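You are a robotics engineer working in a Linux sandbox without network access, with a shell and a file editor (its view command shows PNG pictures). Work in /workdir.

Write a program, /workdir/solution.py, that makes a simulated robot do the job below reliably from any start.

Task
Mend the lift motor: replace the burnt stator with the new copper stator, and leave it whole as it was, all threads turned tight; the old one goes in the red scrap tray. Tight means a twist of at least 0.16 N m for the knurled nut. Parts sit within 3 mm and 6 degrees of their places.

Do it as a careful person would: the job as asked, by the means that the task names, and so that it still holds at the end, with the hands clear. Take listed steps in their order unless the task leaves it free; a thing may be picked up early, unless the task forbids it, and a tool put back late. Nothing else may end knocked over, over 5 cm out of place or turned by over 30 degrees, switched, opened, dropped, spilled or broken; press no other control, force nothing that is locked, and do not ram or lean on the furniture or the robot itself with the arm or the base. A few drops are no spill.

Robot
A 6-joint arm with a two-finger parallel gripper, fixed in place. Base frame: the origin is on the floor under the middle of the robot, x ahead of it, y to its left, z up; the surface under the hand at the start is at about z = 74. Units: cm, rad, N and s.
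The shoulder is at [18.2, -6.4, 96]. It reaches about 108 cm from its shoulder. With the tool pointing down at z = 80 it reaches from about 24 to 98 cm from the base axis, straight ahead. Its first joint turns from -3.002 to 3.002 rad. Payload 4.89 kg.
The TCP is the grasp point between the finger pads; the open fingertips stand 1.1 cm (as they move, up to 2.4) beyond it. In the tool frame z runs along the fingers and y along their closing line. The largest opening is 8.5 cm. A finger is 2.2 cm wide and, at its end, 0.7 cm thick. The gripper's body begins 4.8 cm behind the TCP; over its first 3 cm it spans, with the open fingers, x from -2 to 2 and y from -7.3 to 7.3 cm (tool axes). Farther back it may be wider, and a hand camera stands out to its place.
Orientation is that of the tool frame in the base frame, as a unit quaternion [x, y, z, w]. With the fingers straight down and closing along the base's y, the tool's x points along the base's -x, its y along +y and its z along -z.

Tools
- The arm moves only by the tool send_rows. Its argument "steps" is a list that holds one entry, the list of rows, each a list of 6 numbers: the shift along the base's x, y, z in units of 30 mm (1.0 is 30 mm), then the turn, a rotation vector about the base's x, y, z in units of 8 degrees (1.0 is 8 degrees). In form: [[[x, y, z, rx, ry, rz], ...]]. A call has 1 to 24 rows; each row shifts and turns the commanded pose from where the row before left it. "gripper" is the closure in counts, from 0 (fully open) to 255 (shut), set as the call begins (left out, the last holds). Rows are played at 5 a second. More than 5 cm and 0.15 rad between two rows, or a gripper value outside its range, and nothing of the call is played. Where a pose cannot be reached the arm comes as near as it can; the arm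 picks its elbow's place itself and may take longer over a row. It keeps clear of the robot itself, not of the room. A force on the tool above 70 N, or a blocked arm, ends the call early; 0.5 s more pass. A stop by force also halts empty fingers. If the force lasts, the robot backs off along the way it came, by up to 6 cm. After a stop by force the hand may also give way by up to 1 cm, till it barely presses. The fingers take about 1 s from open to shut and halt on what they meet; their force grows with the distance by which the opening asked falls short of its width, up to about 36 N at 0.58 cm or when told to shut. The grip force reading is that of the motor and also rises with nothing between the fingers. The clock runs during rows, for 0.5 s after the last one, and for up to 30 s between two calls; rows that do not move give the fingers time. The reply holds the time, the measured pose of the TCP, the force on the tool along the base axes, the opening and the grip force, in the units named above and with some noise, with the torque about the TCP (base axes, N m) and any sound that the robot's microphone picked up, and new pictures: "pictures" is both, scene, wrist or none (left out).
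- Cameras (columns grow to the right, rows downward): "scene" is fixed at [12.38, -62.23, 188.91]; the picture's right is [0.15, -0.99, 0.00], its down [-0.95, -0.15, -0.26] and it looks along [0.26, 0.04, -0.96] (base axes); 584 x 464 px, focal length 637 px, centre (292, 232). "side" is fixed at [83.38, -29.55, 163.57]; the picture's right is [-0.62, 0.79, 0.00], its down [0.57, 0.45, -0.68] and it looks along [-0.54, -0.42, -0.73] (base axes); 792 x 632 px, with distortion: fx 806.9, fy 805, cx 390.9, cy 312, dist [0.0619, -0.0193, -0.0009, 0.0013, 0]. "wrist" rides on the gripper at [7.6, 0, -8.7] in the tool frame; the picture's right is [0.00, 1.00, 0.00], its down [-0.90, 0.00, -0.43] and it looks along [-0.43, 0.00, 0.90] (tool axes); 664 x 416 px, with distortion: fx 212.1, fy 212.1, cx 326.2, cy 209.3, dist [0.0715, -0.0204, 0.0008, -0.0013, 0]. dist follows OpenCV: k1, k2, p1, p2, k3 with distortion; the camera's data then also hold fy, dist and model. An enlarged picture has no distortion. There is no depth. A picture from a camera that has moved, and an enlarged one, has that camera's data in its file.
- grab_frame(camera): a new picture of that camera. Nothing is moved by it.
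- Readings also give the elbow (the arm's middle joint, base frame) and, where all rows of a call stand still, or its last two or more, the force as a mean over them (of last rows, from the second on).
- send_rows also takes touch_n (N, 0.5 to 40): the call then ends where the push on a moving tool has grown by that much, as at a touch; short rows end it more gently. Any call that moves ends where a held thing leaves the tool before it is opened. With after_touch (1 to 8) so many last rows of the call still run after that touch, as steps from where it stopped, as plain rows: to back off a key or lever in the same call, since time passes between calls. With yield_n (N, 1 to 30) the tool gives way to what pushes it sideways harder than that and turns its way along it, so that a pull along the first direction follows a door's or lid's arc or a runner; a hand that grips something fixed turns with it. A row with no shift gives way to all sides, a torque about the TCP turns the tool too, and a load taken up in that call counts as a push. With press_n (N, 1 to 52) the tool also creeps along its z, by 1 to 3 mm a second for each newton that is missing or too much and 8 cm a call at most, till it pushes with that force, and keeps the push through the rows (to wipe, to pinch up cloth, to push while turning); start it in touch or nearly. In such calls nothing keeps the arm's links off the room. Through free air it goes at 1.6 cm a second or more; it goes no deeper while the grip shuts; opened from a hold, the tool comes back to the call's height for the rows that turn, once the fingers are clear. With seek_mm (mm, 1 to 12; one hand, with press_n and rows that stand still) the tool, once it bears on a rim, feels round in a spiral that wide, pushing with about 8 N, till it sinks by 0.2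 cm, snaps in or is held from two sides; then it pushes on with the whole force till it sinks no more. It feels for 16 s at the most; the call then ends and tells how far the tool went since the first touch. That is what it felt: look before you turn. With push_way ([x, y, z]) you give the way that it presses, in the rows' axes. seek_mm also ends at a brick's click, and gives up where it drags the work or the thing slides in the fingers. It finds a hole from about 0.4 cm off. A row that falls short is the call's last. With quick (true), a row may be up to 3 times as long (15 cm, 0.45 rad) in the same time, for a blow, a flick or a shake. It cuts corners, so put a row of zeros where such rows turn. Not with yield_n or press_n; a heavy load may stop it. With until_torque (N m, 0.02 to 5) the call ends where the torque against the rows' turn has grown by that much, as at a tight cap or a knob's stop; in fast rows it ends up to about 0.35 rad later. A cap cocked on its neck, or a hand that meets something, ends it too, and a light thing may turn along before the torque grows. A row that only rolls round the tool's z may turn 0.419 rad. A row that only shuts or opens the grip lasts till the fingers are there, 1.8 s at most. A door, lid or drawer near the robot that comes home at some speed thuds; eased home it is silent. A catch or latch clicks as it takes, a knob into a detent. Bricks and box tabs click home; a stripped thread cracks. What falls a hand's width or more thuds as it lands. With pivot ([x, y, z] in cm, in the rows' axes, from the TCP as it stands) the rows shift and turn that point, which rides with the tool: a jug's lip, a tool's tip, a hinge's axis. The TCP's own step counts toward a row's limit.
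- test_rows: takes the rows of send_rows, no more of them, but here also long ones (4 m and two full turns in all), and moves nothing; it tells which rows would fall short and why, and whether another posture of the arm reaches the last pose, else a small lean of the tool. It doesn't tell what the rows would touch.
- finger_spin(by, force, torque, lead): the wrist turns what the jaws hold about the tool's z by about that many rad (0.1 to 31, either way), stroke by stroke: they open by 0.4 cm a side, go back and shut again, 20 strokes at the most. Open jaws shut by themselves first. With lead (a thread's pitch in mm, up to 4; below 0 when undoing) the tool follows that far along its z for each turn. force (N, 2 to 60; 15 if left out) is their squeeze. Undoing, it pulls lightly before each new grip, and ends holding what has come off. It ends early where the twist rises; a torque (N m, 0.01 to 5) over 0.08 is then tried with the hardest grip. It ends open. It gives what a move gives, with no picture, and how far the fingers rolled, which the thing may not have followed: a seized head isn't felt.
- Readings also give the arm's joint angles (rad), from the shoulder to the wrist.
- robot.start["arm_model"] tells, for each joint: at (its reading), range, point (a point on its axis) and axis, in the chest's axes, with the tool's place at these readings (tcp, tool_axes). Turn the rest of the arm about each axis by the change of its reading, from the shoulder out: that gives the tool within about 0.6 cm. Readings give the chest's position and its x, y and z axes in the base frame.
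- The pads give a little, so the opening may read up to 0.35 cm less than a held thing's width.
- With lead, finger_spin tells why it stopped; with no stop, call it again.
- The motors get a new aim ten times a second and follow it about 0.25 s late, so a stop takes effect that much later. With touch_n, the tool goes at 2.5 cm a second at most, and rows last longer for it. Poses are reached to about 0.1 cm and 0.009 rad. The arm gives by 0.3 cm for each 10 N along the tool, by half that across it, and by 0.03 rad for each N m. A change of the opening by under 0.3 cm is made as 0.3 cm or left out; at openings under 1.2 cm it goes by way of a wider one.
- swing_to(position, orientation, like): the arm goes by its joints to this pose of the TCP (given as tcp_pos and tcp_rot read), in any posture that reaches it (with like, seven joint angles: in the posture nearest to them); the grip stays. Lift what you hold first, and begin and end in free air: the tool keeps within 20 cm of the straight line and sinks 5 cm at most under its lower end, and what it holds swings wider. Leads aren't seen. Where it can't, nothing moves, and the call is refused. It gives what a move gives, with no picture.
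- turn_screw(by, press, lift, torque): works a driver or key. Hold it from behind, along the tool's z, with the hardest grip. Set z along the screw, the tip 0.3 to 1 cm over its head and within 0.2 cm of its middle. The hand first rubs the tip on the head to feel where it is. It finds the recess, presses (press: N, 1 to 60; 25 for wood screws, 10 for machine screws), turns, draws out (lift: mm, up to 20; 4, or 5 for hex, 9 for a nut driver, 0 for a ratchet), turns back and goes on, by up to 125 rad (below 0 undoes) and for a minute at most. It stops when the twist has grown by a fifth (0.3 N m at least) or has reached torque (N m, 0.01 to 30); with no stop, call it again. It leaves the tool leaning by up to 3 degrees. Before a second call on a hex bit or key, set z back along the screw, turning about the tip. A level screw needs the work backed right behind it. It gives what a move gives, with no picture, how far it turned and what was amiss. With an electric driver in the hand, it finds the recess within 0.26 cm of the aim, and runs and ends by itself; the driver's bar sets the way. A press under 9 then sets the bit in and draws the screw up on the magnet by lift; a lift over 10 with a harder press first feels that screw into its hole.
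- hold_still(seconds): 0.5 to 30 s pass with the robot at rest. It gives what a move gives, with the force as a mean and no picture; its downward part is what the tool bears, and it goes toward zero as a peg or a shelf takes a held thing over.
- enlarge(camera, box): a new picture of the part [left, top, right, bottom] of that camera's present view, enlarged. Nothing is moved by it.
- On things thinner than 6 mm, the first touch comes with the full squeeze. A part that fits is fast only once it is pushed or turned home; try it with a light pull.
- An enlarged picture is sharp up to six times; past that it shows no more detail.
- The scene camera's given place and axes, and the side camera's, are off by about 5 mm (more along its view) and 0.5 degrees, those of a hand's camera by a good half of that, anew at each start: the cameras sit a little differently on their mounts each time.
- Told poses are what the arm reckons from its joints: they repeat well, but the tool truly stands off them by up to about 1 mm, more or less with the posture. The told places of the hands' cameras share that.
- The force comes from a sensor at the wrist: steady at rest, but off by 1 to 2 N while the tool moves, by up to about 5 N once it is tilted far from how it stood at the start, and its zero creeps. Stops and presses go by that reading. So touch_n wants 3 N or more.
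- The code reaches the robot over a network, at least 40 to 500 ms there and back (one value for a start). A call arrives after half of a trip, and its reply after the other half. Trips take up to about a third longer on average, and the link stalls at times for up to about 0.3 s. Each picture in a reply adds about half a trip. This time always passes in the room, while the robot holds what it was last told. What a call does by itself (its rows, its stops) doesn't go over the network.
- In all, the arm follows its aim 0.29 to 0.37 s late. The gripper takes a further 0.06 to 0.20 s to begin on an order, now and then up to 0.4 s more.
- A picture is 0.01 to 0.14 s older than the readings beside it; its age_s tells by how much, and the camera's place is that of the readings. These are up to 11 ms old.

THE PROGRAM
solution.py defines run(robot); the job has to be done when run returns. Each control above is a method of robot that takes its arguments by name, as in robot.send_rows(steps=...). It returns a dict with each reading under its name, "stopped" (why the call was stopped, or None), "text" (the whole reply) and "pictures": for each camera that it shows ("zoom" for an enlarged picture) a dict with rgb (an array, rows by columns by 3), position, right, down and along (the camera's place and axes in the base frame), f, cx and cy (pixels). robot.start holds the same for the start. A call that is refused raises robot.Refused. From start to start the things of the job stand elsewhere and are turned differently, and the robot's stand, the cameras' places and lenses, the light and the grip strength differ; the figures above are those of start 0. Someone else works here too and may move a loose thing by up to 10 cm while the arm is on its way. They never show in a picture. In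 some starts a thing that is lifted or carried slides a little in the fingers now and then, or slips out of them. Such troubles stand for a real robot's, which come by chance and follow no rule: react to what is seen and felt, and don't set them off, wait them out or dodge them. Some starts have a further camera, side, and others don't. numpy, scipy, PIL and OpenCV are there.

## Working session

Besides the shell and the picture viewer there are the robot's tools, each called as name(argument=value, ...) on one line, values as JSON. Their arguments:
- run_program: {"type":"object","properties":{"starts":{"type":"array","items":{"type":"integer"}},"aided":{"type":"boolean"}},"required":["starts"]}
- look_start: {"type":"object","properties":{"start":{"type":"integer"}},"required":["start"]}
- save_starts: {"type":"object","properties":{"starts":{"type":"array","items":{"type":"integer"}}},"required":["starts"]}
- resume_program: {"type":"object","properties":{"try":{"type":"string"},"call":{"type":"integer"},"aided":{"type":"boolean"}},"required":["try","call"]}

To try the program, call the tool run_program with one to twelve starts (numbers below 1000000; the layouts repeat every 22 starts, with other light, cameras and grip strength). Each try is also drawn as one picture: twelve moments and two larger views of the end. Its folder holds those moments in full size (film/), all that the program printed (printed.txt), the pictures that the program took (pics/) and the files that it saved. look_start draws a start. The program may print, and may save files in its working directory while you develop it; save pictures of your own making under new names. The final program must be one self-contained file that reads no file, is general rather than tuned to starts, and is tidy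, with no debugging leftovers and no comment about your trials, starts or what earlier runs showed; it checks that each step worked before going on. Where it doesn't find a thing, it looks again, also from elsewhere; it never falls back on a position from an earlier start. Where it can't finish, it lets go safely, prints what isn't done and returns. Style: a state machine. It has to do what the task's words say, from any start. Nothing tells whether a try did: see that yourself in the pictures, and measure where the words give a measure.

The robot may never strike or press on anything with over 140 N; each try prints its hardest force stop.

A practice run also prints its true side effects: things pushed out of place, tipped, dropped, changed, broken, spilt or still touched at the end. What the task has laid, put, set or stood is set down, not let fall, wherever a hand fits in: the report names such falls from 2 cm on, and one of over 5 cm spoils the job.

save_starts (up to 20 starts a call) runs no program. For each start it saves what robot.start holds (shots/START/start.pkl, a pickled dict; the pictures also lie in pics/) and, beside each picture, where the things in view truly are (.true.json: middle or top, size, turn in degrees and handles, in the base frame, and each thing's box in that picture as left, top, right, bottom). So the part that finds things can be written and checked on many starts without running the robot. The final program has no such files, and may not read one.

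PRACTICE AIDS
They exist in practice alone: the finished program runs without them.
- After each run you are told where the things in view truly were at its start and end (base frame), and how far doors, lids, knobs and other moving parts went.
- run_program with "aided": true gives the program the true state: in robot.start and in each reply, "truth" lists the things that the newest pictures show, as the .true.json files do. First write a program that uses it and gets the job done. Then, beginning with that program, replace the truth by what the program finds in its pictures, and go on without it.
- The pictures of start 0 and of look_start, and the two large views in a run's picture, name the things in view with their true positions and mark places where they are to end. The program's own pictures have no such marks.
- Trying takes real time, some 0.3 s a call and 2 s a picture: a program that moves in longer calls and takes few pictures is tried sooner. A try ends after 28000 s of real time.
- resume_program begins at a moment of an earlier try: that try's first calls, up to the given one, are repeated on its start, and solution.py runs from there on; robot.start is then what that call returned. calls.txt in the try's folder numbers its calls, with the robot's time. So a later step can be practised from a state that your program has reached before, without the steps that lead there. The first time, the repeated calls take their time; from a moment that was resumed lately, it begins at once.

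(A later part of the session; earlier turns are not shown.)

run_program(starts=[112,113,114,115,116,117,118,119,120,121,126,129])

```text
start 112: the program ran to its end; ended at 779 s after 237 calls; force stops 0; side effects: none; picture: runs/023_start112/film.png
truly, at the start (base frame, cm): copper stator middle [44.9, -83.1, 75.0], turned 153.0 degrees; motor bell middle [38.0, -75.5, 80.5], turned 180.0 degrees; lift propeller middle [38.0, -75.5, 82.9], turned 180.0 degrees; knurled nut middle [38.0, -75.5, 84.7], turned 180.0 degrees; red scrap tray top [19.9, -71.4, 74.4], turned 146.0 degrees
truly, at the end (base frame, cm): copper stator middle [37.9, -75.5, 79.6], turned 151.0 degrees; motor bell middle [38.0, -75.6, 80.5], turned -180.0 degrees; lift propeller middle [38.0, -75.5, 82.9], turned 180.0 degrees; knurled nut middle [38.0, -75.5, 84.7], turned 135.0 degrees; burnt stator middle [20.2, -71.4, 75.4], turned -171.0 degrees; red scrap tray top [19.9, -71.4, 74.4], turned 146.0 degrees
The motor is mended, its nut is tight, and the burnt stator lies in the scrap tray.

start 113: the program ran to its end; ended at 665 s after 183 calls; force stops 0; side effects: none; picture: runs/023_start113/film.png
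truly, at the start (base frame, cm): copper stator middle [51.9, -63.6, 75.0], turned -51.0 degrees; motor bell middle [38.0, -65.5, 80.5], turned 180.0 degrees; lift propeller middle [38.0, -65.5, 82.9], turned 180.0 degrees; knurled nut middle [38.0, -65.5, 84.7], turned 180.0 degrees; red scrap tray top [20.0, -58.8, 74.4], turned -165.0 degrees; scrap tray middle [20.0, -58.8, 75.2], turned -165.0 degrees; blade carton middle [-12.0, -80.5, 77.0], turned 90.0 degrees
truly, at the end (base frame, cm): copper stator middle [38.0, -65.5, 79.6], turned -60.0 degrees; motor bell middle [38.0, -65.5, 80.5], turned 180.0 degrees; lift propeller middle [38.0, -65.5, 82.9], turned -180.0 degrees; knurled nut middle [38.0, -65.5, 84.7], turned 142.0 degrees; burnt stator middle [19.9, -59.0, 75.4], turned 147.0 degrees; red scrap tray top [20.0, -58.8, 74.4], turned -165.0 degrees; scrap tray middle [20.0, -58.8, 75.2], turned -165.0 degrees; blade carton middle [-12.0, -80.5, 77.0], turned 90.0 degrees
The motor is mended, its nut is tight, and the burnt stator lies in the scrap tray.

start 114: the program ran to its end; ended at 656 s after 181 calls; force stops 0; side effects: none; picture: runs/023_start114/film.png
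truly, at the start (base frame, cm): copper stator middle [61.0, -56.2, 75.0], turned 172.0 degrees; motor bell middle [43.0, -65.5, 80.5], turned 180.0 degrees; lift propeller middle [43.0, -65.5, 82.9], turned 180.0 degrees; knurled nut middle [43.0, -65.5, 84.7], turned 180.0 degrees; red scrap tray top [26.6, -59.0, 74.4], turned -175.0 degrees
truly, at the end (base frame, cm): copper stator middle [43.0, -65.5, 79.6], turned 180.0 degrees; motor bell middle [43.0, -65.5, 80.5], turned 180.0 degrees; lift propeller middle [43.0, -65.5, 82.9], turned 180.0 degrees; knurled nut middle [43.0, -65.5, 84.7], turned 138.0 degrees; burnt stator middle [26.4, -59.2, 75.4], turned 141.0 degrees; red scrap tray top [26.6, -59.0, 74.4], turned -175.0 degrees; scrap tray middle [26.6, -59.0, 75.2], turned -175.0 degrees
The motor is mended, its nut is tight, and the burnt stator lies in the scrap tray.

start 115: the program ran to its end; ended at 686 s after 207 calls; force stops 0; side effects: none; picture: runs/023_start115/film.png
truly, at the start (base frame, cm): copper stator middle [73.0, -76.3, 75.0], turned 168.0 degrees; motor bell middle [53.0, -70.5, 80.5], turned 180.0 degrees; lift propeller middle [53.0, -70.5, 82.9], turned 180.0 degrees; knurled nut middle [53.0, -70.5, 84.7], turned 180.0 degrees; red scrap tray top [29.3, -69.7, 74.4], turned 144.0 degrees
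truly, at the end (base frame, cm): copper stator middle [53.0, -70.5, 79.6], turned 180.0 degrees; motor bell middle [53.0, -70.5, 80.5], turned -180.0 degrees; lift propeller middle [53.0, -70.5, 82.9], turned 180.0 degrees; knurled nut middle [53.0, -70.5, 84.7], turned 164.0 degrees; burnt stator middle [29.3, -69.6, 75.4], turned -171.0 degrees; red scrap tray top [29.3, -69.7, 74.4], turned 144.0 degrees; scrap tray middle [29.3, -69.7, 75.2], turned 144.0 degrees
The motor is mended, its nut is tight, and the burnt stator lies in the scrap tray.

start 116: the program ran to its end; ended at 650 s after 191 calls; force stops 0; side effects: none; picture: runs/023_start116/film.png
truly, at the start (base frame, cm): copper stator middle [69.8, -60.6, 75.0], turned -93.0 degrees; motor bell middle [48.0, -65.5, 80.5], turned 180.0 degrees; lift propeller middle [48.0, -65.5, 82.9], turned 180.0 degrees; knurled nut middle [48.0, -65.5, 84.7], turned 180.0 degrees; red scrap tray top [25.3, -60.7, 74.4], turned -179.0 degrees
truly, at the end (base frame, cm): copper stator middle [48.0, -65.5, 79.6], turned -90.0 degrees; motor bell middle [48.0, -65.5, 80.5], turned -180.0 degrees; lift propeller middle [48.0, -65.5, 82.9], turned 180.0 degrees; knurled nut middle [48.0, -65.5, 84.7], turned -37.0 degrees; burnt stator middle [25.1, -60.7, 75.4], turned 136.0 degrees; red scrap tray top [25.3, -60.7, 74.4], turned -179.0 degrees
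The propeller slipped out of the fingers.
The motor is mended, its nut is tight, and the burnt stator lies in the scrap tray.

start 117: the program ran to its end; ended at 662 s after 192 calls; force stops 0; side effects: none; picture: runs/023_start117/film.png
truly, at the start (base frame, cm): copper stator middle [57.7, -69.3, 75.0], turned -81.0 degrees; motor bell middle [48.0, -65.5, 80.5], turned 180.0 degrees; lift propeller middle [48.0, -65.5, 82.9], turned 180.0 degrees; knurled nut middle [48.0, -65.5, 84.7], turned 180.0 degrees; red scrap tray top [35.4, -69.6, 74.4], turned 177.0 degrees
truly, at the end (base frame, cm): copper stator middle [48.0, -65.5, 79.6], turned -91.0 degrees; motor bell middle [48.1, -65.5, 80.5], turned -180.0 degrees; lift propeller middle [48.0, -65.5, 82.9], turned 179.0 degrees; knurled nut middle [48.0, -65.5, 84.7], turned 156.0 degrees; burnt stator middle [35.6, -69.5, 75.4], turned -141.0 degrees; red scrap tray top [35.4, -69.6, 74.4], turned 177.0 degrees; blade carton middle [-2.0, -80.5, 77.0], turned 90.0 degrees; scrap tray middle [35.4, -69.6, 75.2], turned 177.0 degrees
The bell slipped out of the fingers.
The motor is mended, its nut is tight, and the burnt stator lies in the scrap tray.

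start 118: the program ran to its end; ended at 655 s after 183 calls; force stops 0; side effects: none; picture: runs/023_start118/film.png
truly, at the start (base frame, cm): copper stator middle [60.9, -54.4, 75.0], turned 121.0 degrees; motor bell middle [48.0, -65.5, 80.5], turned 180.0 degrees; lift propeller middle [48.0, -65.5, 82.9], turned 180.0 degrees; knurled nut middle [48.0, -65.5, 84.7], turned 180.0 degrees; red scrap tray top [36.3, -57.4, 74.4], turned -143.0 degrees; scrap tray middle [36.3, -57.4, 75.2], turned -143.0 degrees
truly, at the end (base frame, cm): copper stator middle [48.0, -65.5, 79.6], turned 120.0 degrees; motor bell middle [48.0, -65.5, 80.5], turned 180.0 degrees; lift propeller middle [48.0, -65.5, 82.9], turned 180.0 degrees; knurled nut middle [48.0, -65.5, 84.7], turned 164.0 degrees; burnt stator middle [36.4, -57.6, 75.4], turned 171.0 degrees; red scrap tray top [36.3, -57.4, 74.4], turned -143.0 degrees; scrap tray middle [36.3, -57.4, 75.2], turned -143.0 degrees
The motor is mended, its nut is tight, and the burnt stator lies in the scrap tray.

start 119: the program ran to its end; ended at 727 s after 211 calls; force stops 0; side effects: none; picture: runs/023_start119/film.png
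truly, at the start (base frame, cm): copper stator middle [47.9, -80.8, 75.0], turned 7.0 degrees; motor bell middle [38.0, -70.5, 80.5], turned 180.0 degrees; lift propeller middle [38.0, -70.5, 82.9], turned 180.0 degrees; knurled nut middle [38.0, -70.5, 84.7], turned 180.0 degrees; red scrap tray top [18.6, -72.4, 74.4], turned -155.0 degrees; blade carton middle [-12.0, -85.5, 77.0], turned 90.0 degrees; scrap tray middle [18.6, -72.4, 75.2], turned -155.0 degrees
truly, at the end (base frame, cm): copper stator middle [38.0, -70.5, 79.6], turned 59.0 degrees; motor bell middle [38.0, -70.5, 80.5], turned -180.0 degrees; lift propeller middle [38.0, -70.5, 82.9], turned 180.0 degrees; knurled nut middle [38.0, -70.5, 84.7], turned 136.0 degrees; burnt stator middle [18.9, -72.2, 75.4], turned 159.0 degrees; red scrap tray top [18.6, -72.4, 74.4], turned -155.0 degrees; blade carton middle [-12.0, -85.5, 77.0], turned 90.0 degrees; scrap tray middle [18.6, -72.4, 75.2], turned -155.0 degrees; leaflet middle [30.8, -99.0, 87.3], turned -178.0 degrees
The motor is mended, its nut is tight, and the burnt stator lies in the scrap tray.

start 120: the program ran to its end; ended at 747 s after 214 calls; force stops 0; side effects: none; picture: runs/023_start120/film.png
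truly, at the start (base frame, cm): copper stator middle [67.2, -70.5, 75.0], turned -148.0 degrees; motor bell middle [48.0, -65.5, 80.5], turned 180.0 degrees; lift propeller middle [48.0, -65.5, 82.9], turned 180.0 degrees; knurled nut middle [48.0, -65.5, 84.7], turned 180.0 degrees; red scrap tray top [27.4, -62.4, 74.4], turned -146.0 degrees; scrap tray middle [27.4, -62.4, 75.2], turned -146.0 degrees
truly, at the end (base frame, cm): copper stator middle [48.0, -65.5, 79.6], turned -121.0 degrees; motor bell middle [48.0, -65.5, 80.5], turned 180.0 degrees; lift propeller middle [48.0, -65.5, 82.9], turned -180.0 degrees; knurled nut middle [48.0, -65.5, 84.7], turned -84.0 degrees; burnt stator middle [27.6, -62.3, 75.4], turned 171.0 degrees; red scrap tray top [27.4, -62.4, 74.4], turned -146.0 degrees; scrap tray middle [27.4, -62.4, 75.2], turned -146.0 degrees
The motor is mended, its nut is tight, and the burnt stator lies in the scrap tray.

start 121: the program ran to its end; ended at 693 s after 245 calls; force stops 0; side effects: none; picture: runs/023_start121/film.png
truly, at the start (base frame, cm): copper stator middle [34.2, -70.4, 75.0], turned -35.0 degrees; motor bell middle [43.0, -70.5, 80.5], turned 180.0 degrees; lift propeller middle [43.0, -70.5, 82.9], turned 180.0 degrees; knurled nut middle [43.0, -70.5, 84.7], turned 180.0 degrees; red scrap tray top [21.0, -76.7, 74.4], turned 157.0 degrees
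truly, at the end (base frame, cm): copper stator middle [43.0, -70.5, 79.6], turned -28.0 degrees; motor bell middle [43.0, -70.5, 80.5], turned -180.0 degrees; lift propeller middle [43.0, -70.5, 82.9], turned -179.0 degrees; knurled nut middle [43.0, -70.5, 84.7], turned 153.0 degrees; burnt stator middle [20.9, -76.7, 75.4], turned -159.0 degrees; red scrap tray top [21.0, -76.7, 74.4], turned 157.0 degrees; scrap tray middle [21.0, -76.7, 75.2], turned 157.0 degrees; blade carton middle [-7.0, -85.5, 77.0], turned 90.0 degrees
The motor is mended, its nut is tight, and the burnt stator lies in the scrap tray.

start 126: the program ran to its end; ended at 714 s after 181 calls; force stops 0; side effects: none; picture: runs/023_start126/film.png
truly, at the start (base frame, cm): copper stator middle [66.1, -60.7, 75.0], turned -40.0 degrees; motor bell middle [53.0, -65.5, 80.5], turned 180.0 degrees; lift propeller middle [53.0, -65.5, 82.9], turned 180.0 degrees; knurled nut middle [53.0, -65.5, 84.7], turned 180.0 degrees; red scrap tray top [27.9, -65.9, 74.4], turned 159.0 degrees; scrap tray middle [27.9, -65.9, 75.2], turned 159.0 degrees
truly, at the end (base frame, cm): copper stator middle [53.0, -65.5, 79.6], turned -30.0 degrees; motor bell middle [53.0, -65.5, 80.5], turned 180.0 degrees; lift propeller middle [52.9, -65.5, 82.9], turned 180.0 degrees; knurled nut middle [53.0, -65.5, 84.7], turned 171.0 degrees; burnt stator middle [28.1, -65.9, 75.4], turned -153.0 degrees; red scrap tray top [27.9, -66.0, 74.4], turned 159.0 degrees; scrap tray middle [27.9, -66.0, 75.2], turned 159.0 degrees; blade carton middle [3.0, -80.5, 77.0], turned 90.0 degrees
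The motor is mended, its nut is tight, and the burnt stator lies in the scrap tray.

start 129: the program ran to its end; ended at 634 s after 186 calls; force stops 0; side effects: none; picture: runs/023_start129/film.png
truly, at the start (base frame, cm): copper stator middle [68.8, 54.6, 75.0], turned 60.0 degrees; motor bell middle [65.5, 43.0, 80.5], turned -90.0 degrees; lift propeller middle [65.5, 43.0, 82.9], turned -90.0 degrees; knurled nut middle [65.5, 43.0, 84.7], turned -90.0 degrees; red scrap tray top [64.6, 28.6, 74.4], turned -58.0 degrees; blade carton middle [80.5, -7.0, 77.0], turned -180.0 degrees
truly, at the end (base frame, cm): copper stator middle [65.5, 43.1, 79.6], turned 61.0 degrees; motor bell middle [65.5, 43.0, 80.5], turned -90.0 degrees; lift propeller middle [65.5, 42.9, 82.9], turned -90.0 degrees; knurled nut middle [65.5, 43.0, 84.7], turned -105.0 degrees; burnt stator middle [64.7, 28.6, 75.4], turned -105.0 degrees; red scrap tray top [64.7, 28.6, 74.4], turned -58.0 degrees; blade carton middle [80.5, -7.0, 77.0], turned -180.0 degrees; scrap tray middle [64.7, 28.6, 75.2], turned -58.0 degrees
The motor is mended, its nut is tight, and the burnt stator lies in the scrap tray.
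```

```bash
cd /workdir && md5sum solution.py runs/023_start129/solution.py && grep -nE "^(import|from) " solution.py && grep -nciE "truth|pickle|open\(|debug|trial|start [0-9]" solution.py; cat runs/023_start*/printed.txt | sort | uniq -c
```

```text
d9de913ac6acfbac6dfb12b338a57ac2  solution.py
d9de913ac6acfbac6dfb12b338a57ac2  runs/023_start129/solution.py
6:import math
7:from collections import Counter, namedtuple
8:from copy import copy
9:from enum import Enum, auto
10:from itertools import chain, product
12:import cv2
13:import numpy as np
14:from scipy.ndimage import gaussian_filter1d
15:from scipy.optimize import least_squares, minimize
16:from scipy.spatial.transform import Rotation as Rot
0
      1 The bell slipped out of the fingers.
     12 The motor is mended, its nut is tight, and the burnt stator lies in the scrap tray.
      1 The propeller slipped out of the fingers.
```

View /workdir/runs/023_start117/film.png

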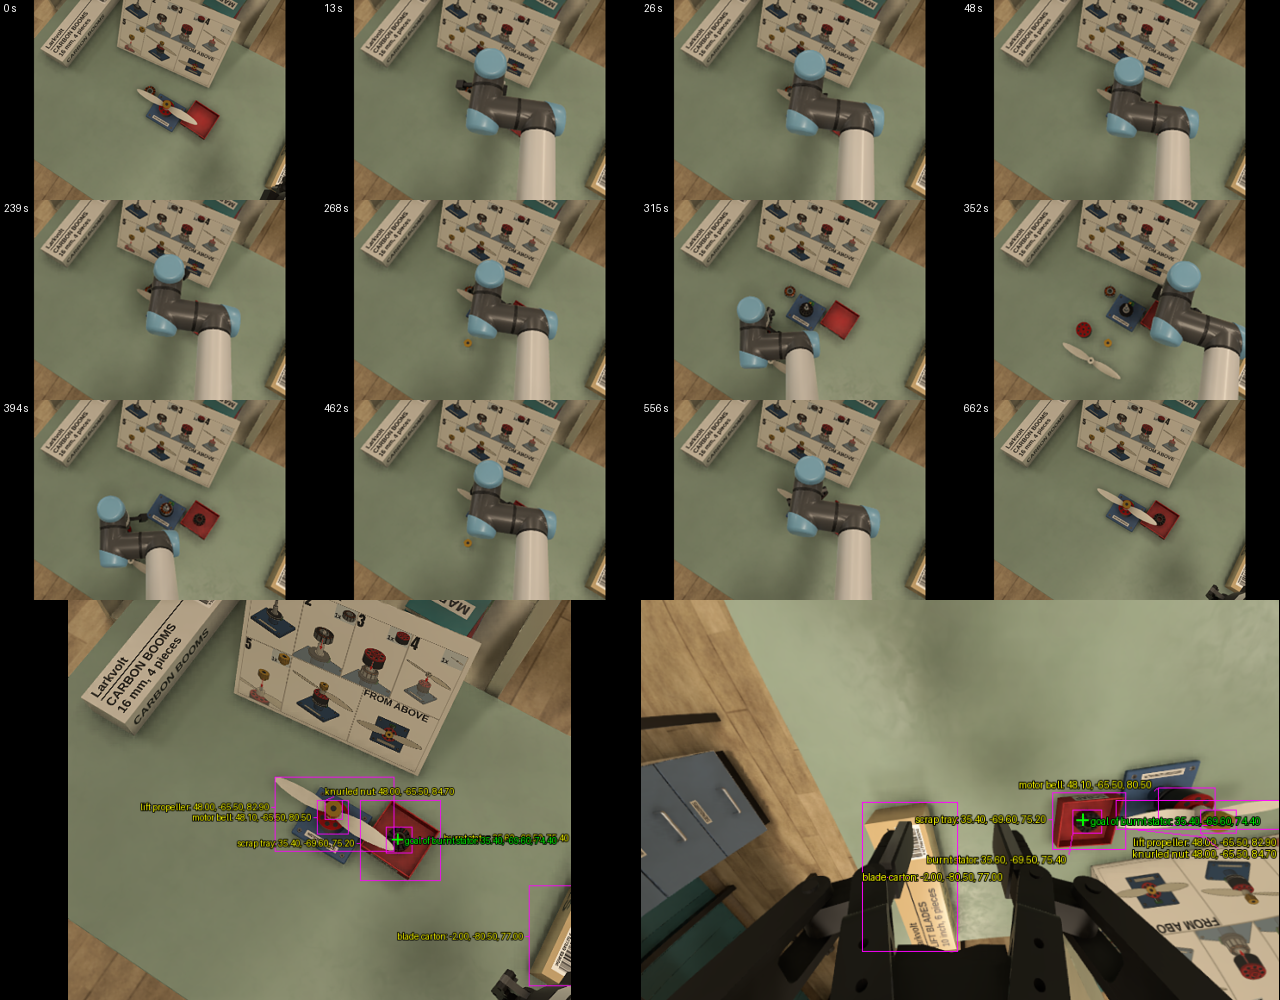

